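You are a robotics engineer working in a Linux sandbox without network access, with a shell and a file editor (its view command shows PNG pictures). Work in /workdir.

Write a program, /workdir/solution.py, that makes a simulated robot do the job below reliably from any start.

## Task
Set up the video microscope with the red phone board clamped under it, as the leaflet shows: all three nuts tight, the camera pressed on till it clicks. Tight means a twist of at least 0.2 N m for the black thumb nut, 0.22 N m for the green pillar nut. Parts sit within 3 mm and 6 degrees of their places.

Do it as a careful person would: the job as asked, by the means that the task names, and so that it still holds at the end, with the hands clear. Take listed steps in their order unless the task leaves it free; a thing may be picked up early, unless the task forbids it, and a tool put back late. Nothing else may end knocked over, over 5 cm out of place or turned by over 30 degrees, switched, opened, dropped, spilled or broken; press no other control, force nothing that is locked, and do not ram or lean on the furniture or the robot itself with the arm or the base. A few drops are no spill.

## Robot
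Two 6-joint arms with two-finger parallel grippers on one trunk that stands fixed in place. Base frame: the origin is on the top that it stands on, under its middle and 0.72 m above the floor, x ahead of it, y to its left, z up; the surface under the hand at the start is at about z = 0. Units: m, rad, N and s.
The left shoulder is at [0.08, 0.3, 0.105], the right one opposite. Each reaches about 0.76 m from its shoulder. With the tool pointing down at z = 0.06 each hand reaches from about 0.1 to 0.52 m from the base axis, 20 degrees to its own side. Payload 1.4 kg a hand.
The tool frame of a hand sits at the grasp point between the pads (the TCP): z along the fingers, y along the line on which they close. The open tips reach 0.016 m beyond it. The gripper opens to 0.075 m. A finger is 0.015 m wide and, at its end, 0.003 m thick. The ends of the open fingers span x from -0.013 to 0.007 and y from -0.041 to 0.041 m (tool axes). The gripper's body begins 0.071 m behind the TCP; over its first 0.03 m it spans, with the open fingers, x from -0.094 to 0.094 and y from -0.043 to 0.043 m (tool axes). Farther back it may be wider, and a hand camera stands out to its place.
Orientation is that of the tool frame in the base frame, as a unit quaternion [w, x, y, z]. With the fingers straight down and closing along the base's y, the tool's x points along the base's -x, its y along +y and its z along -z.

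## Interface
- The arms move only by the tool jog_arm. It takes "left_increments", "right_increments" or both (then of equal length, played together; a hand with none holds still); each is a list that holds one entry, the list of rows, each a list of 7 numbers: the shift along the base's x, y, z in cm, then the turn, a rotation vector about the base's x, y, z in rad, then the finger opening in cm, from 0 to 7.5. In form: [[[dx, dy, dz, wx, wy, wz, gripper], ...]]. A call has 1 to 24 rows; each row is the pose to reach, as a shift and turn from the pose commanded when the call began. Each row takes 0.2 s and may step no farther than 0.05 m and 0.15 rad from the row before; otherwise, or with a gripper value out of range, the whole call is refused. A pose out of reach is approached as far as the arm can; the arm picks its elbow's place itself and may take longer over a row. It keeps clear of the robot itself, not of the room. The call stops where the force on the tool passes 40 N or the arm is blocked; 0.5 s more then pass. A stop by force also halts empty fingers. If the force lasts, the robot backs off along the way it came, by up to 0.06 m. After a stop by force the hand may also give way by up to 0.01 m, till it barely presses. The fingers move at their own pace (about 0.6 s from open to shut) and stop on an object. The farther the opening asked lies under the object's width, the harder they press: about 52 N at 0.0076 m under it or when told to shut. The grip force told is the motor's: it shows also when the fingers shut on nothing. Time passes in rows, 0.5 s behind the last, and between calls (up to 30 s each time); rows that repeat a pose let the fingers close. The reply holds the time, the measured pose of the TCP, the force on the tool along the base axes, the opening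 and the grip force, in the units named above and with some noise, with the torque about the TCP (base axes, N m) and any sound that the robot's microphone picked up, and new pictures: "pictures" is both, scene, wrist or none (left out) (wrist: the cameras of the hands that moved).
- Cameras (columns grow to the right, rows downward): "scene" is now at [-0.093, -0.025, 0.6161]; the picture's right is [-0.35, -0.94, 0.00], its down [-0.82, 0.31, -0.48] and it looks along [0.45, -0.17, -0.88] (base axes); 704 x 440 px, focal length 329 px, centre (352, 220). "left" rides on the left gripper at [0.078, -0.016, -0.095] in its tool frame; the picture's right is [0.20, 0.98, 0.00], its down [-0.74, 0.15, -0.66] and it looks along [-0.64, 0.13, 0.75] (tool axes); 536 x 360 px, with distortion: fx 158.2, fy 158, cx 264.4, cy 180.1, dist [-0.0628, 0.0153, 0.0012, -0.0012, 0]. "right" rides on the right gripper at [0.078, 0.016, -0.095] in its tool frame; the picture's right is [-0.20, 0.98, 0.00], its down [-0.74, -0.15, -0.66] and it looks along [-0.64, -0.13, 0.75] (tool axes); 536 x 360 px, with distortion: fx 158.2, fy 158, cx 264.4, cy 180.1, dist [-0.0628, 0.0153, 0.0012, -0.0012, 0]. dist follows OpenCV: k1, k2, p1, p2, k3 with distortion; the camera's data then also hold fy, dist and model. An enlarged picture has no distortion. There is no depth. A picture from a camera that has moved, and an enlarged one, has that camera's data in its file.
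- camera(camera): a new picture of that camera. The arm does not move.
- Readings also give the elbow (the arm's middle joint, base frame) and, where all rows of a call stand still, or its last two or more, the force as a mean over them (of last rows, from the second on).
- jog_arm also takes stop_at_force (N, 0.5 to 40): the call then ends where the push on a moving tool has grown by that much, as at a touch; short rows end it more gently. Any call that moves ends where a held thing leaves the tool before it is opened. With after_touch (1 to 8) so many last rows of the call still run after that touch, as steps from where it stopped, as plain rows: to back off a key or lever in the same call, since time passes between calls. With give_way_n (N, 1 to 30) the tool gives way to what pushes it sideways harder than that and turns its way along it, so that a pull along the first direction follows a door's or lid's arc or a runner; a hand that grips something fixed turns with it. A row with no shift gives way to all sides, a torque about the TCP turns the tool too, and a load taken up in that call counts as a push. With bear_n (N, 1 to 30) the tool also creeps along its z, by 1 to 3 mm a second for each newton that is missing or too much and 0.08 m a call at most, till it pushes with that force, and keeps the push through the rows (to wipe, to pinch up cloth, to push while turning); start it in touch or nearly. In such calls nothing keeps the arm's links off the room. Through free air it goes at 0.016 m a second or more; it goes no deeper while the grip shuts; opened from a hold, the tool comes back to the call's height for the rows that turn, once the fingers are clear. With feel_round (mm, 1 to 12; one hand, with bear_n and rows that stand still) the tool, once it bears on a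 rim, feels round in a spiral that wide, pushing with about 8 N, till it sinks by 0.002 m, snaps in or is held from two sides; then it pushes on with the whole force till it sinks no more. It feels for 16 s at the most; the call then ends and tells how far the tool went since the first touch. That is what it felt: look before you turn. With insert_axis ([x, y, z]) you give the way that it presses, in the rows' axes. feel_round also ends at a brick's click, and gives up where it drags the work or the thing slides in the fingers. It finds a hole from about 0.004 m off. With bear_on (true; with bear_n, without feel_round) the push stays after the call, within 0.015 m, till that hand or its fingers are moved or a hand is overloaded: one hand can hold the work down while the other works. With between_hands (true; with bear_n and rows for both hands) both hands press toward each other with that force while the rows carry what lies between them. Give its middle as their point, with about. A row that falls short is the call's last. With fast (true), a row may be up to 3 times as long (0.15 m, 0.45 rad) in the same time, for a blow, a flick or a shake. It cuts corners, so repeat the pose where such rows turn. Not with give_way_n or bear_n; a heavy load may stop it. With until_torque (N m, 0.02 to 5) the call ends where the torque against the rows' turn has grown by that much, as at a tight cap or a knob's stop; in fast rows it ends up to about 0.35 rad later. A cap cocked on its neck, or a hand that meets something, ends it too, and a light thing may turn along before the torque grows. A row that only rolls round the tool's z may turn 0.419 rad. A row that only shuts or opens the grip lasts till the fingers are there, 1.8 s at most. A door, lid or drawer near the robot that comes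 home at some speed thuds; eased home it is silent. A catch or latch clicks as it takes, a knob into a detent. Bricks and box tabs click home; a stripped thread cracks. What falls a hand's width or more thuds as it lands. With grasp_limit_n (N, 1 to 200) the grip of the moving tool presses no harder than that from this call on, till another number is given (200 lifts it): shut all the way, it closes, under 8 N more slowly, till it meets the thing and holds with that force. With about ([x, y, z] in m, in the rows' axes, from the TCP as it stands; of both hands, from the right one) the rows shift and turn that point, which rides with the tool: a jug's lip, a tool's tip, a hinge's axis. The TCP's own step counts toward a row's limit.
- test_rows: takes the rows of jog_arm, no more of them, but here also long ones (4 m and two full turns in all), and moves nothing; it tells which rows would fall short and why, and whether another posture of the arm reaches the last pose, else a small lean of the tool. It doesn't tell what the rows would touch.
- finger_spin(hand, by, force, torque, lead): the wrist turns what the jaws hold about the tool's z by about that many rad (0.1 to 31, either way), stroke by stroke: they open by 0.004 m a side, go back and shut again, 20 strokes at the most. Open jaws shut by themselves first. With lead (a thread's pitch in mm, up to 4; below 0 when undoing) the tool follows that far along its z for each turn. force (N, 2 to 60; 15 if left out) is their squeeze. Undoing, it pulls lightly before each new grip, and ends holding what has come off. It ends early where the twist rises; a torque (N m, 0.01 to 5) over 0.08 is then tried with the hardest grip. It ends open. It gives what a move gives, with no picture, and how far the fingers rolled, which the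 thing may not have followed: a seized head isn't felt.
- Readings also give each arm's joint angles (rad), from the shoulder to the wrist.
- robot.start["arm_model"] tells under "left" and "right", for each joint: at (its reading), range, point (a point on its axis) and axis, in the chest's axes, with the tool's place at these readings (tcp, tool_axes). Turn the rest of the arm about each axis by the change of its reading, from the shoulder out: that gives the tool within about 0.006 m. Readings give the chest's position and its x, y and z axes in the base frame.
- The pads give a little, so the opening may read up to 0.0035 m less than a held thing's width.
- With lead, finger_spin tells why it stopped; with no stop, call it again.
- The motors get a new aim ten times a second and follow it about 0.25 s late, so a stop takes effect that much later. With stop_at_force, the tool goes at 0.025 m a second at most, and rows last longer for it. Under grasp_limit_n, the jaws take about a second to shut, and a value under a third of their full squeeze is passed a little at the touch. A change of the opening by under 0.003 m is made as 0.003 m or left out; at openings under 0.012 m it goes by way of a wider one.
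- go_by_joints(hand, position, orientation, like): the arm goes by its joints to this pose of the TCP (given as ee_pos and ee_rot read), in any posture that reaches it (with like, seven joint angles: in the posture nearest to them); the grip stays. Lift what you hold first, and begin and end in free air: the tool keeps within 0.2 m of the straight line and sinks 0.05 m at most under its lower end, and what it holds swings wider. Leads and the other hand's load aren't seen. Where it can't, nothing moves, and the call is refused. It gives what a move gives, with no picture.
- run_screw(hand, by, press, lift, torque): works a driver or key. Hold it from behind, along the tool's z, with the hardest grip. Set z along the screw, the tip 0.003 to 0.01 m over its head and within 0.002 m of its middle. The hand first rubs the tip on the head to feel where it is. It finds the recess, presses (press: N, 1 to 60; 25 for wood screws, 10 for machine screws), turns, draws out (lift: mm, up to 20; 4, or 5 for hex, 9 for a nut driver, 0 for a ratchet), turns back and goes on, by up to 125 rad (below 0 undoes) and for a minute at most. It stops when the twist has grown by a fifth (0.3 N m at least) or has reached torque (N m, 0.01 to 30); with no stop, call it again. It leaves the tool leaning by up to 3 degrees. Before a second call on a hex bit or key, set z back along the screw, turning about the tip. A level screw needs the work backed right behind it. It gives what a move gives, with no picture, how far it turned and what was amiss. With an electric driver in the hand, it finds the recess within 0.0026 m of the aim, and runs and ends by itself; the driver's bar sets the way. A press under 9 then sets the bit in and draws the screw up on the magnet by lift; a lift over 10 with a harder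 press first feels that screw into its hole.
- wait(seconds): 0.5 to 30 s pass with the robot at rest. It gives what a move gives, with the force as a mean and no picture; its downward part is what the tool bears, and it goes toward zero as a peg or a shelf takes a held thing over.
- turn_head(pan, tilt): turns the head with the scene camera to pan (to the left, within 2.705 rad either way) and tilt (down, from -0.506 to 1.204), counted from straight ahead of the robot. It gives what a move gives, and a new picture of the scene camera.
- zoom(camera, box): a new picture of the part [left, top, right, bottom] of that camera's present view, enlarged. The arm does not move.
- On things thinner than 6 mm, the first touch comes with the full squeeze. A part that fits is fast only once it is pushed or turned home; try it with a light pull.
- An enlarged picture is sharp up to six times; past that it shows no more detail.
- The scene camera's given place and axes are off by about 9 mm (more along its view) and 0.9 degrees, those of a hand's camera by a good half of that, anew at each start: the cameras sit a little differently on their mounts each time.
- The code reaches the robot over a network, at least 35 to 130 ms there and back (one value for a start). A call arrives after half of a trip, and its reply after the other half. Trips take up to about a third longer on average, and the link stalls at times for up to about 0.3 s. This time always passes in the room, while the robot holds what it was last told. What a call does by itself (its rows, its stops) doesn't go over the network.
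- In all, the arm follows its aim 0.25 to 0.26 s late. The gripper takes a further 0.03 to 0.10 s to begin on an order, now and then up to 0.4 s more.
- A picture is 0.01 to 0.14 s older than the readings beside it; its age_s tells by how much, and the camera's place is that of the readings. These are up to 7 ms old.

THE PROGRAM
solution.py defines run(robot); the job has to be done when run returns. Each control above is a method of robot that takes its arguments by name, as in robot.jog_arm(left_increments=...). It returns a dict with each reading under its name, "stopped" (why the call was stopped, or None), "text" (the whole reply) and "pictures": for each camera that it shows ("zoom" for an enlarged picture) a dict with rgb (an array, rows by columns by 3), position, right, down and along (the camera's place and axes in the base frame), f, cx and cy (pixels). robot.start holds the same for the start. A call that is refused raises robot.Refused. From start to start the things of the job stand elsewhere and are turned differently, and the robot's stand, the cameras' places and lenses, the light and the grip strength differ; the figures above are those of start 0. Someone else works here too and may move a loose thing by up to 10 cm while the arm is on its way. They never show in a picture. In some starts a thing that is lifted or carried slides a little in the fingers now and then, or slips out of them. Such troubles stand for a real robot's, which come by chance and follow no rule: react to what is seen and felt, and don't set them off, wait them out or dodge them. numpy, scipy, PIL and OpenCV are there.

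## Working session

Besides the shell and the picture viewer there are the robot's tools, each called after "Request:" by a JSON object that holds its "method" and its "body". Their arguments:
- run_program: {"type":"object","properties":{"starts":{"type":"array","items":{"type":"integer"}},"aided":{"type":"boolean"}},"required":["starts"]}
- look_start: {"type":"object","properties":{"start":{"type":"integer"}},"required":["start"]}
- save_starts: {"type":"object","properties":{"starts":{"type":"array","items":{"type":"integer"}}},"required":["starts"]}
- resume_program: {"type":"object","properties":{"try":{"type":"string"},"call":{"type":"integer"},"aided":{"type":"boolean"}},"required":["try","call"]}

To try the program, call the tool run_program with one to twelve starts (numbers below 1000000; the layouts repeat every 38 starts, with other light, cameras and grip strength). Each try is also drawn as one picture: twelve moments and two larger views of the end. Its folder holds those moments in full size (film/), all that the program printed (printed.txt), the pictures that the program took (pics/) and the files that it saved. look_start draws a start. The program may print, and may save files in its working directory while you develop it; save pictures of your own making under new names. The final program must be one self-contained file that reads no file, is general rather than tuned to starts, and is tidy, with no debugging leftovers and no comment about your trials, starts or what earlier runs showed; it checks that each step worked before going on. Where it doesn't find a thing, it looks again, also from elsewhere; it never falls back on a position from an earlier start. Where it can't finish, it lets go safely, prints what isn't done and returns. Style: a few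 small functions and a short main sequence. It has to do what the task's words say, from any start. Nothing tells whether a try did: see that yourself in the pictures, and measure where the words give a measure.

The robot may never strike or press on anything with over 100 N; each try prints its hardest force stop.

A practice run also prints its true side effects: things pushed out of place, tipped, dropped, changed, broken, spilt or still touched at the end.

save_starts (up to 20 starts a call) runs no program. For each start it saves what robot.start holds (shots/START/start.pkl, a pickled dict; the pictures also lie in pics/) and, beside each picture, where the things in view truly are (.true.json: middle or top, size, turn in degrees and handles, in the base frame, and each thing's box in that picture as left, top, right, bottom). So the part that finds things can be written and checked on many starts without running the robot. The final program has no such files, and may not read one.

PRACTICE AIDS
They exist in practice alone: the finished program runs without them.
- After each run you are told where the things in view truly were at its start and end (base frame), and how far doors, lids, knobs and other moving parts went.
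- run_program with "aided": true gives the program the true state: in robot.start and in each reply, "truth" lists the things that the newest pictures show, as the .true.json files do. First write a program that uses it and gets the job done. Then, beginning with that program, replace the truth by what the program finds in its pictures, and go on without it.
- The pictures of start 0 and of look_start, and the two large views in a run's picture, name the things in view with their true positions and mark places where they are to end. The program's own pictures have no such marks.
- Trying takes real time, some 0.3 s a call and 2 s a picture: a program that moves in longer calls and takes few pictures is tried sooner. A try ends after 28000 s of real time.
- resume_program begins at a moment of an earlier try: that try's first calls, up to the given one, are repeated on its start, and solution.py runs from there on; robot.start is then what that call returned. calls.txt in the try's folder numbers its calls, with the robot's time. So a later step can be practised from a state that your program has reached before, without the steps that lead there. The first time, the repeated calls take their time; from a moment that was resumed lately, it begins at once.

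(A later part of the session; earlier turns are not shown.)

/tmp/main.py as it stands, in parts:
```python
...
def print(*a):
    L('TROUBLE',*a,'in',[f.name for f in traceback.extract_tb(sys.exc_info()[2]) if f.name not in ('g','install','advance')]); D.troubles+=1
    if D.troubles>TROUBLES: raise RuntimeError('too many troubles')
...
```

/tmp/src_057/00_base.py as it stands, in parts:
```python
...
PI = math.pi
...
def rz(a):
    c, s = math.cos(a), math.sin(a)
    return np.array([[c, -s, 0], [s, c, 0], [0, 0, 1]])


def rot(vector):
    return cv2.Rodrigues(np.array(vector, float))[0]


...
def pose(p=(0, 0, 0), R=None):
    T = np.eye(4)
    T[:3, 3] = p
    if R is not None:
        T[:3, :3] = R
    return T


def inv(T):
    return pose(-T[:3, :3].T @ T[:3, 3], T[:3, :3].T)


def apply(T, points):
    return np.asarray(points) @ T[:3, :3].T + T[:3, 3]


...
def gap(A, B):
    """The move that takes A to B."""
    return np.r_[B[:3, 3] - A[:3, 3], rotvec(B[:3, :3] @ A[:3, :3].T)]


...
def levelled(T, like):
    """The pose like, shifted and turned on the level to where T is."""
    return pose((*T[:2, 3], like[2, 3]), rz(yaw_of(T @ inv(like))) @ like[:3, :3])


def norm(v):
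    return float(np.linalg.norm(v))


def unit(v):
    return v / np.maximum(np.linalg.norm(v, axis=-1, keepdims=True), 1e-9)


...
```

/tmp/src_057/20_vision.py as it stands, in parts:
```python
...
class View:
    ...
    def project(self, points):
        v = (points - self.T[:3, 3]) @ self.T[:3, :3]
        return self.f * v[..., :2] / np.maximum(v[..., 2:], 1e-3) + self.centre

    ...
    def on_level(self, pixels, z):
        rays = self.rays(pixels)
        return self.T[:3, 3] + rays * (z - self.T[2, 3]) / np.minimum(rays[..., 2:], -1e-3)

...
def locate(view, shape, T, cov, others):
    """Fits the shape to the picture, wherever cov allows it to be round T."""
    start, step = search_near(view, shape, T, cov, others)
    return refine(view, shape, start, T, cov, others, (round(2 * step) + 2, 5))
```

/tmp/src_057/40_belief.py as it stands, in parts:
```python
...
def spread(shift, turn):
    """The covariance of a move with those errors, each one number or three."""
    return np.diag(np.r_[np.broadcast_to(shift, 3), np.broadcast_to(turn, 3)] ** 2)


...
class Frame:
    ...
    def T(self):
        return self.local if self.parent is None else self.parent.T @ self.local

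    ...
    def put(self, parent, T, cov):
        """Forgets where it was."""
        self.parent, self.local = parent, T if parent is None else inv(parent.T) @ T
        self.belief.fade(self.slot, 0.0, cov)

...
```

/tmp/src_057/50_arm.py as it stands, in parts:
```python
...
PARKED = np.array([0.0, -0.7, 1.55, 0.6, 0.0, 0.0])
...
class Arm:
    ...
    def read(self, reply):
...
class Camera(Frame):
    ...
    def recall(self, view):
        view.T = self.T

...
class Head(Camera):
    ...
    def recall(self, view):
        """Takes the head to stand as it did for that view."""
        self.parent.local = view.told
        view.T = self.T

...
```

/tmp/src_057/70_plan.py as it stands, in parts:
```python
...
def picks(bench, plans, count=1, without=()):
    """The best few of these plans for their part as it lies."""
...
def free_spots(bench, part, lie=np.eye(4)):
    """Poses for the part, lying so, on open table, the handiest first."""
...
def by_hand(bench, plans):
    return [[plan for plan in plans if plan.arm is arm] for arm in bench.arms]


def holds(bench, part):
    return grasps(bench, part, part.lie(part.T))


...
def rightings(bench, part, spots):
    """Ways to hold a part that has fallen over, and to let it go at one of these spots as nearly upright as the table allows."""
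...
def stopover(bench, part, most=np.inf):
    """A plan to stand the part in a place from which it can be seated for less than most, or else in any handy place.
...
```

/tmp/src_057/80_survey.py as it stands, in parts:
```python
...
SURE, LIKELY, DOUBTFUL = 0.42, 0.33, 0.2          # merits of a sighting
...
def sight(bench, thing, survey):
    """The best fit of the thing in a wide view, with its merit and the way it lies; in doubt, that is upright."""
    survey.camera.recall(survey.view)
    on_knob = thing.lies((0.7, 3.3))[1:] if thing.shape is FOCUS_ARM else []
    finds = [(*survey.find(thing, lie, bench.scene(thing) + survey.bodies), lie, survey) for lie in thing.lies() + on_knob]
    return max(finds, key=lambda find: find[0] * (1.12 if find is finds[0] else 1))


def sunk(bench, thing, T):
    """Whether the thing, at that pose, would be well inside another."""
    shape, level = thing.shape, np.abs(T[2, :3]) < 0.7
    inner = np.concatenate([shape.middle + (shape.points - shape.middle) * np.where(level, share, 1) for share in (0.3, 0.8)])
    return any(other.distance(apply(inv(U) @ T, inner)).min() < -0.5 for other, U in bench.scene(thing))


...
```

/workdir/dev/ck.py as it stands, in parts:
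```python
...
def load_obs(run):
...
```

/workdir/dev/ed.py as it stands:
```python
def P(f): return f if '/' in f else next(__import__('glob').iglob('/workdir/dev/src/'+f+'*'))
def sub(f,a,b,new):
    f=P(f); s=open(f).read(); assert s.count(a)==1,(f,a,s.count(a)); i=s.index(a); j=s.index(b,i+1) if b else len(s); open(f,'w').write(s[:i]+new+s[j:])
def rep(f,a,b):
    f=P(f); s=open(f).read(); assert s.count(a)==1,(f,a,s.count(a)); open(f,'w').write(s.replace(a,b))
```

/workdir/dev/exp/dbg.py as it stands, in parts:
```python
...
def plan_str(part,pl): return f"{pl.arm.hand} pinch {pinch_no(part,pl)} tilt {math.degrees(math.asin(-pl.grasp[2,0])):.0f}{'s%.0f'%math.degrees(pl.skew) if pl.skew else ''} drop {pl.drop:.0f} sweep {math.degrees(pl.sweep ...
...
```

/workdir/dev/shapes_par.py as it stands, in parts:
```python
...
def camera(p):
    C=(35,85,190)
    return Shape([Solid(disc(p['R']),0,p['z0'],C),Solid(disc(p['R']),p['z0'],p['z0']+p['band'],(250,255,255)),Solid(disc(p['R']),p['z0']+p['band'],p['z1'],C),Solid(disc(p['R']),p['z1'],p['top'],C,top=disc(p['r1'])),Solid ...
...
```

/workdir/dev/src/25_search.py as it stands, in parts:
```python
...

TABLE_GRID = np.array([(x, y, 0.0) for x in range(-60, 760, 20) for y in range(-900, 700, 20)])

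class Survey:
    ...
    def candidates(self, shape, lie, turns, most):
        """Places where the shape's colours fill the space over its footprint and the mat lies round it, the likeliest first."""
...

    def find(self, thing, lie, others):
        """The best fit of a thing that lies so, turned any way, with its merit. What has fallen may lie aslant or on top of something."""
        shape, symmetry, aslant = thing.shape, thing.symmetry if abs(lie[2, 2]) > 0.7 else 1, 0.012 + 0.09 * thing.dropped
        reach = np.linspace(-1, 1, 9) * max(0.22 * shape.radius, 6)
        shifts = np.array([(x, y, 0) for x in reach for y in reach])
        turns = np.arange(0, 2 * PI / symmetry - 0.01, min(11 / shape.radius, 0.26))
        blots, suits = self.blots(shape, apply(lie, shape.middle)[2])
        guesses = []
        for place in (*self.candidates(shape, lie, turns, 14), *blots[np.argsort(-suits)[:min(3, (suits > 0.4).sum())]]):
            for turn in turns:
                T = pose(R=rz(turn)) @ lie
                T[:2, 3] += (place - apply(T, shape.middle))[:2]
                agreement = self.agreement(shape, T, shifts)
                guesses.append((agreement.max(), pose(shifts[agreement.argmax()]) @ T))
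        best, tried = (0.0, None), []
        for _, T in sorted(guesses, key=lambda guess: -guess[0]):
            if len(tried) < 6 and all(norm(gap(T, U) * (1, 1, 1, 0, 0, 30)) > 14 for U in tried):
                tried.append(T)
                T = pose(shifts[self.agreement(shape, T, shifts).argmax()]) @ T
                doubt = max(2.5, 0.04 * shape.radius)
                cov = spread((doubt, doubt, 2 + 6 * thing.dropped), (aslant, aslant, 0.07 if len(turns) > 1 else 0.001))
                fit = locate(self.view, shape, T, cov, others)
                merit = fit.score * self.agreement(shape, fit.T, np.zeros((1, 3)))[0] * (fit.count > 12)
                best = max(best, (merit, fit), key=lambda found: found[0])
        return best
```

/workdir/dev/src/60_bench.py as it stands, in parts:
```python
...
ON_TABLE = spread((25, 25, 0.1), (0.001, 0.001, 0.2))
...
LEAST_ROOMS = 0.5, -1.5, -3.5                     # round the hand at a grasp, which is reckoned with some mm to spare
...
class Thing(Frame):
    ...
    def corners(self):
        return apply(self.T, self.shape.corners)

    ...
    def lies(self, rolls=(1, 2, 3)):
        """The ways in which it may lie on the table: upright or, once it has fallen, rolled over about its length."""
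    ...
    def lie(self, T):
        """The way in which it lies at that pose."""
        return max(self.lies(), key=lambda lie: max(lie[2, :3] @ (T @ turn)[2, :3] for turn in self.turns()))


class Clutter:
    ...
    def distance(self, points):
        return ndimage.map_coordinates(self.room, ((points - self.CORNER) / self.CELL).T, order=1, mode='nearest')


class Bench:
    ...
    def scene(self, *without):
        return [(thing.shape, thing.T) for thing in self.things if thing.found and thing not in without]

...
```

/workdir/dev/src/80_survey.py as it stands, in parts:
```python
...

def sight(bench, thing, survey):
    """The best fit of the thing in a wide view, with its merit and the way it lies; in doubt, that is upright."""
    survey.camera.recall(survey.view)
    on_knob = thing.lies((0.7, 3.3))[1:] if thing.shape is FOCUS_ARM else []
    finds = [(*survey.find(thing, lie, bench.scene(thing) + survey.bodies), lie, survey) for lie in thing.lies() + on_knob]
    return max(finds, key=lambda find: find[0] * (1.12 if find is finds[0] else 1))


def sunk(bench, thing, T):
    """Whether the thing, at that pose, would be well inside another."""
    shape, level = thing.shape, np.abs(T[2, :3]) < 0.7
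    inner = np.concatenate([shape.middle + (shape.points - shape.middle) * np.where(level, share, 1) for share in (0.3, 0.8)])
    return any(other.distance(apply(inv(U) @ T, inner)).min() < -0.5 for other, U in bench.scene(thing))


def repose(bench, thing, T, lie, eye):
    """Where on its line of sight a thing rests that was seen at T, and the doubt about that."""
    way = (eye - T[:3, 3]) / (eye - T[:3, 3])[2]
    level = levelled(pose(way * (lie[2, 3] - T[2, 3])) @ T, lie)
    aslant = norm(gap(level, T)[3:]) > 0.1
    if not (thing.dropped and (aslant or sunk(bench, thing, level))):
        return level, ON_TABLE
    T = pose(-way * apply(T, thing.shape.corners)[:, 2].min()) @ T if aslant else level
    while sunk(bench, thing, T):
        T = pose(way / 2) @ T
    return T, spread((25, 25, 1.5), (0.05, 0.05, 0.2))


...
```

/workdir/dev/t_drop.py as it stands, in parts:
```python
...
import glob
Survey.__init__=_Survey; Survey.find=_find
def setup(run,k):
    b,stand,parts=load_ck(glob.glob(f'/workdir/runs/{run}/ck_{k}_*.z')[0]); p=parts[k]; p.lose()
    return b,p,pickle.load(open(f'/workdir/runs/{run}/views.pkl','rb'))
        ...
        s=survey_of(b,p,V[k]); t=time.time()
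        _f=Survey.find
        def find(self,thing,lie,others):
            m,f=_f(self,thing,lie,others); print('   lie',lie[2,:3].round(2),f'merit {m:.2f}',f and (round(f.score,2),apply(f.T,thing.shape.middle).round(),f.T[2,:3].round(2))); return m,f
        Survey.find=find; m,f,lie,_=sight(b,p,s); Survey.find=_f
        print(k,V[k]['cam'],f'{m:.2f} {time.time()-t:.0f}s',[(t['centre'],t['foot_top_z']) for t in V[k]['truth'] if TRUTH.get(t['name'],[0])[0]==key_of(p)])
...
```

```bash
cd /workdir; w(){ awk -F'[][ ]' "\$2>=$2 && \$2<=$3" runs/057_start$1/dbg.txt | grep -v "find merit" | cut -c1-200; }; w 195 1572 1723 | grep -v "see#" | head -70; grep -h ANCHOR runs/057*/dbg.txt | cut -c1-150
```

```text
[1572 3501s] RESULT blue camera True (-0.1 -0.1 -0.1 | -0.2 0.6 0.4)
[1572 3501s] CHECKPOINT 15 1572
[1572 3501s] ===== monitor left pinch 4 tilt 56 drop 0 sweep 0 cost 0.9  from [421.  60.   4.] cpu 0 LEAN 0.00 j3 0.138
[1575 3510s]   grip (27,) width 26.9 squeeze 0.0
[1578 3518s]   settle l 1 calls, miss (3.3 -1.5 1.5 | -0.6 -0.5 -0.2) F [-0.7  0.1 -0.1] sag 
[1581 3523s]   settle l 2 calls, miss (0.1 -0.1 -0.1 | -0.1 -0.1 -0.1) F [-0.5  0.1 -0.5] sag [-5. -6.  2. 13. -7. -0.]
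[1582 3525s]   grip (0, 200) width 13.4 squeeze 60.0
[1585 3526s] in hand (-2.6 0.8 3.4 | -1.0 -0.2 -0.1)
[1586 3532s] attend 238 mm 77 deg
[1594 3541s]   settle l 3 calls, miss (0.9 -0.3 2.9 | -0.3 -0.1 -0.1) F [ 0.9  0.4 -0.8] sag [ -8.   1. -20.  -0.  -6.  -4.]
[1601 3550s] WIGGLE monitor ros (1.9 -5.2 25.9 | -2.1 -0.8 0.0) level 18.0 rest 0.0 F [ 0.3 -0.9  2.4]
[1604 3558s] WIGGLE monitor hop (2.2 -6.6 25.8 | -2.5 -1.1 0.1) level 18.0 rest 0.0 F [ 1.1 -1.5  2.2]
[1612 3569s] WIGGLE monitor ros (0.8 -5.0 23.6 | -1.7 -0.6 0.2) level 18.0 rest 0.0 F [ 1.1 -4.7  3.6]
[1615 3578s] WIGGLE monitor hop (3.0 -5.4 23.5 | -1.9 -0.6 0.2) level 18.0 rest 0.0 F [-0.3 -0.8  2. ]
[1618 3587s] WIGGLE monitor ros (0.8 -5.2 23.6 | -1.6 -0.6 0.2) level 18.0 rest 0.0 F [-0.8 -0.1 -0.2]
[1625 3596s] WIGGLE monitor hop (0.1 -6.8 22.1 | -1.8 -0.5 -0.1) level 18.0 rest 0.0 F [ 1.1 -2.1  3.8]
[1628 3605s] WIGGLE monitor ros (1.4 -4.0 22.2 | -1.5 -0.4 0.2) level 18.0 rest 0.0 F [-1.7  2.   0.2]
[1631 3614s] WIGGLE monitor hop (-1.5 -7.7 22.1 | -1.5 -0.5 -0.4) level 18.0 rest 0.0 F [ 0.4 -0.9  0.3]
[1638 3624s] WIGGLE monitor ros (2.8 -2.9 21.7 | -1.2 -0.3 0.1) level 18.0 rest 0.0 F [ 0.4 -0.1  0.4]
[1641 3633s] WIGGLE monitor hop (-2.1 -4.6 21.3 | -1.6 -0.5 -0.0) level 18.0 rest 0.0 F [-0.1 -1.4  1.1]
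[1644 3642s] WIGGLE monitor ros (2.4 -5.5 21.5 | -1.4 -0.5 0.0) level 18.0 rest 0.0 F [ 0.2 -0.4 -0.6]
[1651 3647s] TEXT jog_arm ['stopped in row 9 (left hand): the arm was blocked; the commanded pose is now the measured one']
[1652 3649s] TROUBLE stopped in row 9 (left hand): the arm was blocked; the commanded pose is now the measured one; trying again in ['deliver', 'enter', 'enter', 'glide', 'send', 'send']
[1655 3650s] in hand (-2.0 0.1 2.6 | -0.8 -0.8 -0.3)
[1660 3663s]   settle l 3 calls, miss (-1.3 0.8 -2.2 | 0.3 0.5 0.0) F [-0.4  0.9 -0.1] sag [  1.  -2.  -4. -22.   4.  -2.]
[1663 3667s]   grip (27,) width 27.4 squeeze 0.0
[1664 3669s] ===== monitor left pinch 1 tilt 70 drop 0 sweep 0 cost 0.9  from [473. 139.   0.] cpu 0 LEAN 0.00 j3 0.140
[1666 3675s] ANCHOR left (-0.4 1.6 -0.5 | -0.0 -0.1 0.4) aim (-0.0 -0.9 0.7 | 0.3 0.1 -0.3)
[1668 3680s] FAR #639 l monitor 0.72/207 -> 0.92/145 (18.3 -4.6 10.9 | -0.1 -1.5 2.0)
[1669 3684s]   settle l 1 calls, miss (-0.4 -0.2 0.6 | -0.0 0.2 0.2) F [-0.7 -0.4 -0.2] sag 
[1671 3686s]   settle l 1 calls, miss (0.0 0.4 0.5 | 0.0 0.2 -0.2) F [-0.3 -0.4 -1. ] sag 
[1672 3688s] MOVED small white monitor [469. 146.  39.] [0.0, 0.078]
[1672 3688s]   grip (0, 200) width 13.4 squeeze 60.1
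[1674 3689s] FAR #641 l monitor 0.31/158 -> 0.85/149 (-19.9 10.1 -8.3 | 1.8 2.4 0.7)
[1675 3689s] in hand (16.2 1.2 -17.2 | -0.8 2.2 0.4)
[1676 3695s] TEXT jog_arm ['stopped in row 22 (left hand): the arm was blocked; the commanded pose is now the measured one']
[1677 3697s] TROUBLE The left arm was held up: stopped in row 22 (left hand): the arm was blocked; the commanded pose is now the measured one in ['swing', 'swing', 'send', 'send']
[1678 3699s] TEXT jog_arm ['stopped in row 3 (left hand): the arm was blocked; the commanded pose is now the measured one']
[1679 3701s] TROUBLE The left arm was held up: stopped in row 3 (left hand): the arm was blocked; the commanded pose is now the measured one in ['swing', 'swing', 'send', 'send']
[1680 3703s] TEXT jog_arm ['stopped in row 3 (left hand): the arm was blocked; the commanded pose is now the measured one']
[1681 3704s] TROUBLE The left arm was held up: stopped in row 3 (left hand): the arm was blocked; the commanded pose is now the measured one in ['swing', 'swing', 'send', 'send']
[1681 3704s] TROUBLE the left arm does not get through; trying again in ['deliver', 'carry', 'travel', 'swing']
[1684 3705s] in hand (16.9 1.1 -18.0 | -0.8 2.2 0.5)
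[1688 3716s]   settle l 2 calls, miss (-0.8 1.3 -1.6 | 0.5 0.1 0.0) F [ 0.5 -0.9 -1.3] sag [ 9.  4. -8. -6. 10. -1.]
[1691 3721s]   grip (27,) width 27.4 squeeze 0.0
[1692 3722s] ===== monitor left pinch 1 tilt 58 drop 0 sweep 0 cost 1.2  from [473. 140.   0.] cpu 0 LEAN 0.00 j3 0.140
[1694 3728s] ANCHOR left (-3.5 0.2 -7.2 | -0.1 0.9 0.1) aim (-0.6 -0.1 1.9 | 0.5 -0.4 0.2)
[1697 3735s]   settle l 1 calls, miss (-0.5 -0.1 -0.5 | -0.0 0.2 -0.2) F [-0.6  0.7  0.1] sag 
[1700 3740s]   settle l 2 calls, miss (0.0 -0.4 0.3 | 0.1 0.0 -0.1) F [ 0.  -0.3  0.1] sag [-0.  1. -0. -5. -1.  2.]
[1701 3742s]   grip (0, 200) width 13.4 squeeze 60.1
[1704 3743s] in hand (0.3 1.0 -0.1 | -0.7 -0.4 0.3)
[1705 3750s] attend 242 mm 77 deg
[1709 3750s] FAR #657 s monitor 0.21/531 -> 0.97/504 (0.5 8.2 -9.1 | 3.0 -0.3 -0.7)
[1712 3756s] TEXT jog_arm ['stopped in row 9 (left hand): the arm was blocked; the commanded pose is now the measured one']
[1713 3758s] TROUBLE stopped in row 9 (left hand): the arm was blocked; the commanded pose is now the measured one; trying again in ['deliver', 'carry', 'settle', 'settle', 'glide', 'send', 'send']
[1715 3760s] MOVED small white monitor [ 259. -271.  194.] [0.152, 0.235]
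[1715 3760s]   grip (22,) width 22.3 squeeze 0.0
[1720 3762s] RESULT monitor True (0.4 -0.8 -3.3 | -0.4 -0.6 0.5)
[1720 3762s] CHECKPOINT end 1720
[1723 3771s] ANCHOR left (0.6 0.0 -4.7 | -0.2 0.7 0.4) aim (2.2 -0.5 -2.0 | -0.2 0.4 -0.1)
[1723 3771s] DONE cpu 1126 03:16:00
[799 1912s] ANCHOR right (0.8 -0.2 0.0 | -0.0 -0.0 -0.4) aim (-1.3 0.3 -0.3 | -0.1 0.0 0.1)
[1666 3675s] ANCHOR left (-0.4 1.6 -0.5 | -0.0 -0.1 0.4) aim (-0.0 -0.9 0.7 | 0.3 0.1 -0.3)
[1694 3728s] ANCHOR left (-3.5 0.2 -7.2 | -0.1 0.9 0.1) aim (-0.6 -0.1 1.9 | 0.5 -0.4 0.2)
[1723 3771s] ANCHOR left (0.6 0.0 -4.7 | -0.2 0.7 0.4) aim (2.2 -0.5 -2.0 | -0.2 0.4 -0.1)
[523 1072s] ANCHOR right (-0.4 -2.2 0.1 | -0.0 -0.1 -0.2) aim (2.7 -0.1 -2.9 | -0.1 0.8 -0.3)
[627 1165s] ANCHOR right (-60.7 5.3 -99.2 | 2.0 29.3 -0.1) aim (2.6 -0.0 -2.1 | -0.2 0.3 -0.0)
[937 2400s] ANCHOR right (16.9 -3.0 13.7 | -2.3 -1.3 5.3) aim (0.4 0.5 -2.4 | -0.1 0.4 0.2)
[278 460s] ANCHOR left (-0.7 1.9 -0.2 | 0.1 0.0 0.2) aim (0.7 0.9 -1.4 | 0.1 0.2 0.2)
[726 1271s] ANCHOR right (-29.4 2.6 -52.7 | -0.4 14.9 0.4) aim (1.6 1.0 -1.2 | -0.1 0.1 0.2)
```

```bash
cd /workdir; w(){ awk -F'[][ ]' "\$2>=$2 && \$2<=$3" runs/057_start$1/dbg.txt | grep -v "find merit" | cut -c1-150; }; w 195 1586 1612 | grep "see#"; w 195 1705 1712 | grep "see#"; sed -n '1598,1601p;1651,1652p' runs/057_start195/calls.txt | cut -c1-250; cat dev/src/30_kin.py | head -30
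```

```text
[1587 3532s] see#576 s stand: ok sc 0.91 n 429 moved (-0.1 0.1 -0.0 | -0.1 -0.0 0.0) sd (0.2 0.2 0.2 | 0.2 0.2 0.2) px/mm 1.5
[1588 3532s] see#577 l monitor: ok sc 0.78 n 124 moved (-0.1 -0.6 0.4 | 0.4 -0.1 -0.0) sd (0.3 0.9 0.8 | 0.9 0.3 0.3) px/mm 2.3
[1589 3532s] see#578 l stand: NO sc 0.00 n 0 moved (0.0 0.0 0.0 | 0.0 0.0 0.0) sd (3.8 3.3 2.7 | 0.6 0.5 0.5) px/mm 3.6
[1589 3532s] see#579 l monitor bracket: ok sc 0.77 n 76 moved (-1.4 -0.7 9.0 | 3.5 1.9 0.3) sd (2.9 2.1 2.9 | 1.0 1.0 1.0) px/mm 1.8
[1589 3532s] see#580 l monitor: ok sc 0.87 n 83 moved (0.0 -0.2 -0.3 | 0.0 -0.1 0.1) sd (0.2 0.6 0.3 | 0.5 0.2 0.2) px/mm 1.5
[1590 3532s] see#581 s stand: NO sc 0.00 n 0 moved (0.0 0.0 0.0 | 0.0 0.0 0.0) sd (0.2 0.2 0.2 | 0.2 0.2 0.2) px/mm 2.3
[1590 3532s] see#582 s monitor bracket: ok sc 0.81 n 368 moved (-0.4 0.0 -0.5 | -1.6 -0.4 1.9) sd (0.3 0.3 0.6 | 0.3 0.5 0.4) px/mm 2.3
[1590 3532s] see#583 s monitor: ok sc 0.93 n 449 moved (0.3 1.3 1.8 | 0.8 0.4 -0.2) sd (0.4 0.8 0.6 | 0.4 0.4 0.3) px/mm 2.5
[1591 3532s] see#584 l stand: NO sc 0.00 n 0 moved (0.0 0.0 0.0 | 0.0 0.0 0.0) sd (1.6 1.5 1.4 | 0.3 0.3 0.3) px/mm 3.8
[1591 3532s] see#585 l monitor bracket: ok sc 0.59 n 83 moved (0.2 0.7 1.2 | -0.1 -0.3 -0.6) sd (1.4 1.1 1.4 | 0.3 0.4 0.4) px/mm 1.9
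[1591 3532s] see#586 l monitor: ok sc 0.81 n 98 moved (-0.0 -0.2 0.1 | -0.1 0.1 0.1) sd (0.2 0.3 0.2 | 0.3 0.2 0.2) px/mm 1.7
[1595 3541s] see#587 s stand: ok sc 0.90 n 430 moved (-0.0 0.1 -0.0 | -0.1 -0.0 -0.0) sd (0.2 0.2 0.2 | 0.2 0.2 0.2) px/mm 1.5
[1596 3541s] see#588 l monitor: ok sc 0.89 n 95 moved (-0.1 -0.4 0.2 | -0.7 0.4 0.2) sd (0.3 0.6 0.8 | 0.8 0.3 0.3) px/mm 2.3
[1597 3541s] see#589 l stand: NO sc 0.00 n 0 moved (0.0 0.0 0.0 | 0.0 0.0 0.0) sd (1.7 1.1 0.8 | 0.3 0.3 0.3) px/mm 3.9
[1597 3541s] see#590 l monitor bracket: ok sc 0.51 n 83 moved (0.6 -0.8 0.5 | -0.2 0.0 -0.0) sd (1.4 0.8 0.8 | 0.3 0.3 0.3) px/mm 1.9
[1597 3541s] see#591 l monitor: ok sc 0.91 n 79 moved (0.0 0.2 -0.2 | 0.1 -0.3 -0.0) sd (0.2 0.4 0.3 | 0.5 0.2 0.2) px/mm 1.6
[1598 3541s] see#592 s stand: NO sc 0.00 n 0 moved (0.0 0.0 0.0 | 0.0 0.0 0.0) sd (0.2 0.2 0.2 | 0.2 0.2 0.2) px/mm 2.4
[1598 3541s] see#593 s monitor bracket: ok sc 0.74 n 391 moved (-0.6 0.1 -0.8 | -0.6 -0.1 0.4) sd (0.3 0.2 0.3 | 0.2 0.3 0.2) px/mm 2.4
[1598 3541s] see#594 s monitor: ok sc 0.96 n 473 moved (-0.0 1.2 2.0 | 0.5 -0.7 -1.0) sd (0.5 0.5 0.5 | 0.5 0.3 0.3) px/mm 2.6
[1599 3541s] see#595 l stand: NO sc 0.00 n 0 moved (0.0 0.0 0.0 | 0.0 0.0 0.0) sd (1.5 1.3 1.4 | 0.3 0.3 0.3) px/mm 4.1
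[1599 3541s] see#596 l monitor bracket: ok sc 0.73 n 32 moved (3.9 -2.3 -6.3 | -0.6 0.3 0.2) sd (1.3 1.0 1.4 | 0.3 0.3 0.4) px/mm 2.1
[1599 3541s] see#597 l monitor: ok sc 0.84 n 103 moved (0.1 -0.1 0.2 | -0.0 -0.1 -0.0) sd (0.2 0.3 0.2 | 0.3 0.2 0.2) px/mm 1.8
[1606 3560s] see#598 s stand: ok sc 0.89 n 430 moved (0.0 -0.0 -0.0 | -0.1 -0.0 -0.0) sd (0.2 0.2 0.2 | 0.2 0.2 0.2) px/mm 1.5
[1607 3560s] see#599 l monitor: ok sc 0.68 n 89 moved (0.0 0.7 -0.1 | 0.9 -0.8 -0.2) sd (0.3 0.6 0.8 | 0.8 0.3 0.3) px/mm 2.3
[1608 3560s] see#600 l stand: NO sc 0.00 n 0 moved (0.0 0.0 0.0 | 0.0 0.0 0.0) sd (1.6 1.1 0.8 | 0.3 0.3 0.4) px/mm 4.6
[1608 3560s] see#601 l monitor bracket: ok sc 0.50 n 66 moved (1.1 -1.9 0.4 | -0.6 -1.1 -0.7) sd (1.2 0.8 0.8 | 0.3 0.3 0.4) px/mm 2.0
[1608 3560s] see#602 l monitor: ok sc 0.83 n 72 moved (-0.1 -0.0 -0.3 | -0.2 0.3 0.1) sd (0.2 0.5 0.4 | 0.7 0.3 0.2) px/mm 1.6
[1609 3560s] see#603 s stand: NO sc 0.00 n 0 moved (0.0 0.0 0.0 | 0.0 0.0 0.0) sd (0.2 0.2 0.2 | 0.2 0.2 0.2) px/mm 2.3
[1609 3560s] see#604 s monitor bracket: ok sc 0.74 n 394 moved (-0.4 0.1 -0.4 | -0.5 -0.2 0.2) sd (0.2 0.2 0.3 | 0.2 0.2 0.2) px/mm 2.3
[1609 3560s] see#605 s monitor: ok sc 0.94 n 475 moved (-0.9 -1.3 -1.0 | -1.0 -0.3 -0.4) sd (0.6 0.6 0.6 | 0.7 0.3 0.3) px/mm 2.5
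[1610 3560s] see#606 l stand: NO sc 0.00 n 0 moved (0.0 0.0 0.0 | 0.0 0.0 0.0) sd (1.6 1.5 1.5 | 0.3 0.3 0.3) px/mm 4.9
[1610 3560s] see#607 l monitor bracket: ok sc 0.53 n 40 moved (1.7 -1.1 -1.9 | -0.3 0.0 -0.1) sd (1.3 1.0 1.4 | 0.3 0.3 0.3) px/mm 2.1
[1610 3560s] see#608 l monitor: ok sc 0.83 n 76 moved (-0.0 0.1 -0.1 | -0.0 0.0 0.0) sd (0.2 0.4 0.3 | 0.4 0.2 0.2) px/mm 1.7
[1706 3750s] see#650 s stand: ok sc 0.88 n 430 moved (0.1 -0.1 0.0 | -0.1 -0.0 -0.0) sd (0.2 0.2 0.2 | 0.2 0.2 0.2) px/mm 1.5
[1707 3750s] see#651 l monitor: ok sc 0.87 n 183 moved (0.4 -2.5 0.9 | -1.0 -0.3 0.3) sd (0.4 1.1 0.7 | 0.8 0.3 0.3) px/mm 2.2
[1708 3750s] see#652 l stand: NO sc 0.00 n 0 moved (0.0 0.0 0.0 | 0.0 0.0 0.0) sd (3.9 3.4 2.7 | 0.6 0.5 0.5) px/mm 4.3
[1708 3750s] see#653 l monitor bracket: ok sc 0.67 n 59 moved (-0.2 -1.0 -4.7 | -0.7 -1.9 -1.3) sd (3.0 2.3 2.9 | 1.0 1.0 1.0) px/mm 1.9
[1708 3750s] see#654 l monitor: ok sc 0.88 n 154 moved (0.2 -0.5 -0.2 | 0.1 -0.2 0.1) sd (0.2 0.5 0.3 | 0.5 0.2 0.2) px/mm 1.6
[1709 3750s] see#655 s stand: NO sc 0.00 n 0 moved (0.0 0.0 0.0 | 0.0 0.0 0.0) sd (0.2 0.2 0.2 | 0.2 0.2 0.2) px/mm 2.3
[1709 3750s] see#656 s monitor bracket: ok sc 0.79 n 532 moved (-0.1 -0.4 -0.4 | -1.0 0.7 -0.3) sd (0.3 0.3 0.6 | 0.5 0.5 0.5) px/mm 2.3
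[1709 3750s] see#657 s monitor: ok sc 0.97 n 504 moved (0.5 8.2 -9.1 | 3.0 -0.3 -0.7) sd (8.8 5.8 10.2 | 1.6 1.4 1.4) px/mm 2.5
[1710 3750s] see#658 l stand: NO sc 0.00 n 0 moved (0.0 0.0 0.0 | 0.0 0.0 0.0) sd (1.5 1.1 1.4 | 0.2 0.3 0.3) px/mm 4.3
[1710 3750s] see#659 l monitor bracket: ok sc 0.85 n 60 moved (0.2 0.3 -0.4 | 0.8 -0.2 -0.3) sd (1.3 0.9 1.4 | 0.3 0.4 0.3) px/mm 2.0
[1710 3750s] see#660 l monitor: ok sc 0.88 n 153 moved (0.2 -0.1 -0.2 | -0.2 -0.1 0.1) sd (0.2 0.3 0.2 | 0.3 0.2 0.2) px/mm 1.8
1598 3541.3 s zoom
1599 3541.6 s zoom
1600 3544.3 s jog_arm
1601 3549.5 s jog_arm
1651 3647.3 s jog_arm
1652 3648.9 s wait
# ---------------------------------------------------------------- kinematics

SIDE = {'left': 1, 'right': -1}
SHOULDER, UPPER_ARM, FOREARM, FOREARM_BEND, WRIST, HAND = 105.0, 264.0, 252.2, 0.2405, 74.0, np.array([44.0, 0.0, 166.3])
Q_LOW = np.array([-2.58, -1.535, 0.035, -1.535, -1.535, -2.059])
Q_HIGH = np.array([2.58, 2.059, 3.054, 1.535, 1.535, 2.059])
LEVERAGE = np.repeat([1.0, 160.0], 3)             # weighs a turn of the tool against a shift


def links(q):
    """The shoulder, elbow, wrist and hand points, and the tool's pose, at these joint angles, as seen from the arm's foot."""
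    R = rz(q[0])
    shoulder = SHOULDER * UP + 20 * R[:, 0]
    elbow = shoulder + UPPER_ARM * (R @ ry(q[1])[:, 2])
    wrist = elbow + FOREARM * (R @ ry(q[1] + q[2] - FOREARM_BEND)[:, 2])
    R = R @ ry(q[1] + q[2] + q[3])
    root = wrist + WRIST * R[:, 2]
    R = R @ rx(q[4]) @ rz(q[5])
    return shoulder, elbow, wrist, root, pose(root + R @ HAND, R)


def fk(q):
    return links(q)[4]


def ik(T):
    """Joint angles for that tool pose (limits are not checked), or None out of reach."""
    w = T[:3, 3] - T[:3, :3] @ HAND - SHOULDER * UP
    turn = math.atan2(w[1], w[0])
    M = rz(-turn) @ T[:3, :3]
```

```bash
cd /workdir; cat > /tmp/v21.py <<'EOF'
import sys; sys.argv=['x']
exec(open('/workdir/dev/t_drop.py').read())
b,p,V=setup('057_start219',7); o=[o for o in load_obs('/workdir/runs/057_start219') if o['n']==388][0]
p.put(None,o['T'],spread(.3,.003)); p.found=True; print(p.T.round(2),p.corners[:,2].min())
for a in b.arms: a.reading=a.aim=PARKED-a.offset
for b.least_room in LEAST_ROOMS:
    H=holds(b,p); print(len(H),[plan_str(p,x) for own in by_hand(b,H) for x in picks(b,own,3)])
b.least_room=.5
spots=free_spots(b,p); R=rightings(b,p,spots); print([plan_str(p,x) for x in R[:9]])
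print([plan_str(p,x) for own in by_hand(b,R) for x in picks(b,own,3)])
r=stopover(b,p); print(r and plan_str(p,r))
EOF
OMP_NUM_THREADS=1 python3 /tmp/v21.py
```

```text
[[ -0.02   1.    -0.01 130.12]
 [  1.     0.02   0.06 -10.88]
 [  0.06  -0.01  -1.    23.26]
 [  0.     0.     0.     1.  ]] 0.2898757016151805
384 ['left pinch w30 tilt -0 drop 0 sweep 0 cost 0.0', 'left pinch w30 tilt -10 drop 0 sweep 0 cost 0.1', 'left pinch w30 tilt -20 drop 0 sweep 0 cost 0.2', 'right pinch w30 tilt -0 drop 0 sweep 0 cost 0.0', 'right pinch w30 tilt -10 drop 0 sweep 0 cost 0.1', 'right pinch w30 tilt -20 drop 0 sweep 0 cost 0.2']
384 ['left pinch w30 tilt -0 drop 0 sweep 0 cost 0.0', 'left pinch w30 tilt -10 drop 0 sweep 0 cost 0.1', 'left pinch w30 tilt -20 drop 0 sweep 0 cost 0.2', 'right pinch w30 tilt -0 drop 0 sweep 0 cost 0.0', 'right pinch w30 tilt -10 drop 0 sweep 0 cost 0.1', 'right pinch w30 tilt -20 drop 0 sweep 0 cost 0.2']
384 ['left pinch w30 tilt -0 drop 0 sweep 0 cost 0.0', 'left pinch w30 tilt -10 drop 0 sweep 0 cost 0.1', 'left pinch w30 tilt -20 drop 0 sweep 0 cost 0.2', 'right pinch w30 tilt -0 drop 0 sweep 0 cost 0.0', 'right pinch w30 tilt -10 drop 0 sweep 0 cost 0.1', 'right pinch w30 tilt -20 drop 0 sweep 0 cost 0.2']
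['left pinch w58 tilt -70 drop 0 sweep 0 cost 3.2 lean 43', 'left pinch w58 tilt -70 drop 0 sweep 0 cost 3.4 lean 47', 'right pinch w30 tilt 50 drop 0 sweep 0 cost 3.4 lean 48', 'right pinch w30 tilt 60 drop 0 sweep 0 cost 3.5 lean 42', 'left pinch w30 tilt 60 drop 0 sweep 0 cost 3.5 lean 42', 'left pinch w30 tilt 50 drop 0 sweep 0 cost 3.5 lean 48', 'left pinch w30 tilt 40 drop 0 sweep 0 cost 3.6 lean 55', 'left pinch w58 tilt -70 drop 0 sweep 0 cost 3.6 lean 45', 'left pinch w58 tilt -62 drop 0 sweep 0 cost 3.6 lean 48']
[]
None
```

```bash
cd /workdir; cat > /tmp/e5.py <<'EOF'
exec(open('/workdir/dev/ed.py').read())
sub('25','    def find(self, thing, lie, others):','        return best\n','''    def guess(self, shape, R, place):
        """How well the shape, turned so and touching the table, suits the picture round that place, and its best pose there."""
        reach = np.linspace(-1, 1, 9) * max(0.22 * shape.radius, 6)
        shifts, T = np.array(list(product(reach, reach, [0]))), pose(place - R @ shape.middle, R)
        agreement = self.agreement(shape, T, shifts)
        return agreement.max(), pose(shifts[agreement.argmax()]) @ T

    def best_fit(self, thing, guesses, others, yaw=0.07):
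        """The best fit from unlike guesses, with its merit. What has fallen may lie aslant or on top of something."""
        shape, best, tried = thing.shape, (0.0, None), []
        doubt, aslant = max(2.5, 0.04 * shape.radius), 0.012 + 0.09 * thing.dropped
        for _, T in sorted(guesses, key=lambda guess: -guess[0]):
            if len(tried) < 6 and all(norm(gap(T, U) * (1, 1, 1, 30, 30, 30)) > 14 for U in tried):
                tried.append(T)
                T = self.guess(shape, T[:3, :3], apply(T, shape.middle))[1]
                T = surfaced(shape, T, self.view.T[:3, 3], others) if thing.dropped else T
                fit = locate(self.view, shape, T, spread((doubt, doubt, 2 + 6 * thing.dropped), (aslant, aslant, yaw)), others)
                merit = fit.score * self.agreement(shape, fit.T, np.zeros((1, 3)))[0] * (fit.count > 12)
                best = max(best, (merit, fit), key=lambda found: found[0])
        return best

    def find(self, thing, lie, others):
        """The best fit of a thing that lies so, turned any way, with its merit."""
        shape, height = thing.shape, apply(lie, thing.shape.middle)[2]
        turns = np.arange(0, 2 * PI / (thing.symmetry if abs(lie[2, 2]) > 0.7 else 1) - 0.01, min(11 / shape.radius, 0.26))
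        blots, suits = self.blots(shape, height)
        places = *self.candidates(shape, lie, turns, 14), *blots[np.argsort(-suits)[:min(3, (suits > 0.4).sum())]]
        guesses = [self.guess(shape, rz(turn) @ lie[:3, :3], np.r_[place[:2], height]) for place in places for turn in turns]
        return self.best_fit(thing, guesses, others, 0.07 if len(turns) > 1 else 0.001)

    def find_leaning(self, thing, place, others):
        """The best fit of a thing that shows at that place, whichever way it leans, with its merit."""
        def guess(R, place):
            return self.guess(shape, R, self.view.on_level(self.view.project(place), -((shape.corners - shape.middle) @ R[2]).min()))

        shape, chance = thing.shape, np.random.default_rng(0)
        guesses = [guess(R, place) for R in Rotation.from_quat(chance.normal(size=(900, 4))).as_matrix()]
        guesses = sorted(guesses, key=lambda guess: -guess[0])[:20]
        for size in np.geomspace(0.25, 0.06, 40):
            tries = [guess(rot(chance.normal(0, size, 3)) @ T[:3, :3], apply(T, shape.middle)) for _, T in guesses]
            guesses = [max(pair, key=lambda guess: guess[0]) for pair in zip(guesses, tries)]
        return self.best_fit(thing, guesses, others, 0.1)
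''')
rep('25','''TABLE_GRID = np.array(''','''def sunk(shape, T, others):
    """Whether the shape, at that pose, would be well inside another."""
    level = np.abs(T[2, :3]) < 0.7
    inner = np.concatenate([shape.middle + (shape.points - shape.middle) * np.where(level, share, 1) for share in (0.3, 0.8)])
    near = [(other, inv(U) @ T) for other, U in others if norm(apply(U, other.middle) - apply(T, shape.middle)) < shape.radius + other.radius]
    return any(other.distance(apply(U, inner)).min() < -0.5 for other, U in near)


def surfaced(shape, T, eye, others):
    """The pose T, drawn toward the eye till the shape lies on top of what it was in."""
    while sunk(shape, T, others):
        T = pose(0.8 * unit(eye - T[:3, 3])) @ T
    return T


TABLE_GRID = np.array(''')
sub('80','def sight(bench, thing, survey):','def repose(','''def sight(bench, thing, survey):
    """The best fit of the thing in a wide view, with its merit. In doubt it is upright; if it fits no way, it may lean."""
    survey.camera.recall(survey.view)
    others = bench.scene(thing) + survey.bodies
    finds = [survey.find(thing, lie, others) for lie in thing.lies()]
    merit, fit = max(finds, key=lambda find: find[0] * (1.12 if find is finds[0] else 1))
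    if thing.dropped and FAINT < merit < SURE + 0.1:
        leaning = survey.find_leaning(thing, apply(fit.T, thing.shape.middle), others)
        merit, fit = leaning if leaning[0] > max(merit, SURE) + 0.05 else (merit, fit)
    return merit, fit, survey


def repose(''')
EOF
grep -n "def sub" -A8 dev/ed.py; cp -r dev/src /tmp/src_057b
```

```text
2:def sub(f,a,b,new):
3-    f=P(f); s=open(f).read(); assert s.count(a)==1,(f,a,s.count(a)); i=s.index(a); j=s.index(b,i+1) if b else len(s); open(f,'w').write(s[:i]+new+s[j:])
4-def rep(f,a,b):
5-    f=P(f); s=open(f).read(); assert s.count(a)==1,(f,a,s.count(a)); open(f,'w').write(s.replace(a,b))
```

```bash
cd /workdir; python3 - <<'EOF'
s=open('/tmp/e5.py').read()
s=s.replace("'        return best\\n',","None,").replace("sub('80','def sight(bench, thing, survey):','def repose(',","sub('80','def sight(bench, thing, survey):','    survey.camera.recall(survey.view)\\n    thing.put(',")
s=s.replace("""def repose(''')""","""def repose(bench, thing, T, eye):
    \"\"\"Where on its line of sight a thing rests that was seen at T, and the doubt about that.\"\"\"
    way, lie = (eye - T[:3, 3]) / (eye - T[:3, 3])[2], thing.lie(T)
    level = levelled(pose(way * (lie[2, 3] - T[2, 3])) @ T, lie)
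    aslant = norm(gap(level, T)[3:]) > 0.1
    if not (thing.dropped and (aslant or sunk(thing.shape, level, bench.scene(thing)))):
        return level, ON_TABLE
    T = pose(-way * apply(T, thing.shape.corners)[:, 2].min()) @ T if aslant else level
    return surfaced(thing.shape, T, eye, bench.scene(thing)), spread((25, 25, 1.5), (0.05, 0.05, 0.2))


def adopt(bench, thing, fit, survey):
    \"\"\"Takes the thing to be where the fit says; if it is new, it and its holder are entered in the first surveys.\"\"\"
''')
rep('80','fit.T, lie, survey.view.T','fit.T, survey.view.T')
rep('80','merit, fit, lie, _ = sight','merit, fit, _ = sight')
rep('80','adopt(bench, thing, fit, lie, survey)','adopt(bench, thing, fit, survey)')
rep('80','SURE, LIKELY, DOUBTFUL = 0.42, 0.33, 0.2          #','SURE, LIKELY, DOUBTFUL, FAINT = 0.42, 0.33, 0.2, 0.1          #')
rep('85','repose(bench, part, T, lie, view.T','repose(bench, part, T, view.T')
rep('60','def lies(self, rolls=(1, 2, 3)):','def lies(self):')
rep('60','for quarters in rolls[:self','for quarters in (1, 2, 3)[:self')
rep('70','onward, 4) or best','onward, 4 if best else np.inf) or best')
""")
open('/tmp/e5.py','w').write(s)
EOF
python3 /tmp/e5.py; sed -i 's/m,f,lie,_=sight/m,f,_=sight/' dev/t_drop.py; sed -i 's/^        _f=Survey.find$/        _f=Survey.find; _g=Survey.find_leaning\n        def lean(self,thing,place,others):\n            m,f=_g(self,thing,place,others); print("   LEAN",f"merit {m:.2f}",f and (round(f.score,2),apply(f.T,thing.shape.middle).round(),f.T[2,:3].round(2))); return m,f\n        Survey.find_leaning=lean/; s/; Survey.find=_f$/; Survey.find=_f; Survey.find_leaning=_g/' dev/t_drop.py; grep -n "radius" dev/src/10_solid.py; cat dev/lib.py | head; export OMP_NUM_THREADS=1; (python3 dev/t_drop.py 057_start212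 9 "(12,14)" /tmp/a.png > /tmp/o1 2>&1 & python3 dev/t_drop.py 057_start195 1 "(15,16)" /tmp/b.png >/tmp/o2 2>&1; wait); cat /tmp/o1 /tmp/o2 | sed 's/array//g';  python3 dev/mont.py 2 1 /tmp/a.png /tmp/b.png
```

```text
3:def rect(x0, x1, y0, y1, radius=0.0):
4:    """A rectangle's outline, anticlockwise, with corners of that radius."""
7:    arc = np.linspace(0, PI / 2, 5 if radius > 3 else 4 if radius else 1)
8:    corners = (x1 - radius, y1 - radius), (x0 + radius, y1 - radius), (x0 + radius, y0 + radius), (x1 - radius, y0 + radius)
9:    return np.array([(x + radius * math.cos(a + k * PI / 2), y + radius * math.sin(a + k * PI / 2))
13:def square(side, radius=0.0, x=0.0):
14:    return rect(x - side / 2, x + side / 2, -side / 2, side / 2, radius)
17:def disc(radius, x=0.0, y=0.0):
18:    count = 16 if radius < 6 else 32
20:    return np.c_[np.cos(a), np.sin(a)] * radius * (1 + (PI / count) ** 2 / 3) + (x, y)
33:        self.radius = np.linalg.norm(self.corners - self.middle, axis=1).max()
77:        self.middle, self.radius = (self.lo + self.hi) / 2, norm(self.hi - self.lo) / 2
78:        self.centres, self.radii = np.array([s.middle for s in solids]), np.array([s.radius for s in solids])
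99:    """All within a radius of the stretch from a to b, which lies along an axis."""
101:    def __init__(self, a, b, radius):
102:        self.ends, self.radius, self.lo, self.hi = (a, b), radius, np.subtract(a, radius), np.add(b, radius)
105:        return np.linalg.norm(points - np.clip(points, *self.ends), axis=1) - self.radius
import glob, pickle, json, sys, os
sys.path.insert(0,'/workdir/dev')
for _f in sorted(glob.glob('/workdir/dev/src/*.py')): exec(compile(open(_f).read(),_f,'exec'))
from mont import mont
from util import load
np.set_printoptions(precision=2,suppress=True,linewidth=170)
def overlay(view,items,others=(),up=1,gamma=1):
    im=np.clip(255*(np.clip(view.rgb,0,255)/255)**gamma,0,255).astype('u1')[:,:,::-1].copy()
    if up!=1: im=cv2.resize(im,None,fx=up,fy=up,interpolation=cv2.INTER_CUBIC)
    for k,(shape,T) in enumerate(items):
   lie [0. 0. 1.] merit 0.14 (0.34, ([ 372., -380.,   10.]), ([0.08, 0.24, 0.97]))
   lie [0. 1. 0.] merit 0.08 (0.28, ([ 372., -372.,    8.]), ([ 0.12,  0.98, -0.14]))
   lie [ 0.  0. -1.] merit 0.15 (0.31, ([ 369., -368.,   11.]), ([ 0.13, -0.25, -0.96]))
   lie [ 0. -1. -0.] merit 0.09 (0.31, ([ 368., -381.,   16.]), ([ 0.02, -1.  , -0.08]))
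   LEAN merit 0.56 (0.68, ([ 363., -368.,   18.]), ([ 0.23, -0.59, -0.77]))
12 scene 0.56 18s [([0.356, -0.365, 0.022], [-0.022, 0.066])]
   lie [0. 0. 1.] merit 0.16 (0.37, ([ 375., -379.,    9.]), ([0.12, 0.25, 0.96]))
   lie [0. 1. 0.] merit 0.09 (0.29, ([ 370., -374.,    8.]), ([0.3 , 0.95, 0.05]))
   lie [ 0.  0. -1.] merit 0.15 (0.33, ([ 361., -363.,   21.]), ([ 0.13, -0.13, -0.98]))
   lie [ 0. -1. -0.] merit 0.09 (0.35, ([ 364., -370.,   -2.]), ([ 0.28, -0.96, -0.04]))
   LEAN merit 0.54 (0.7, ([ 353., -361.,   31.]), ([ 0.36, -0.55, -0.76]))
14 scene 0.54 19s [([0.356, -0.365, 0.022], [-0.022, 0.066])]
   lie [0. 0. 1.] merit 0.13 (0.44, ([ 154., -206.,   28.]), ([-0.25, -0.01,  0.97]))
   lie [-0.  0. -1.] merit 0.28 (0.69, ([ 154., -188.,   25.]), ([-0.27, -0.01, -0.96]))
   LEAN merit 0.41 (0.95, ([ 149., -194.,   38.]), ([ 0.32, -0.43, -0.85]))
15 scene 0.28 10s [([0.15, -0.177, 0.024], [0.016, 0.031])]
   lie [0. 0. 1.] merit 0.12 (0.43, ([ 155., -205.,   27.]), ([-0.29, -0.03,  0.96]))
   lie [-0.  0. -1.] merit 0.21 (0.62, ([161., 621.,   6.]), ([ 0.19, -0.19, -0.96]))
   LEAN merit 0.33 (0.92, ([142., 605.,  26.]), ([-0.42,  0.42, -0.8 ]))
16 scene 0.21 11s [([0.15, -0.177, 0.024], [0.016, 0.031])]
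```

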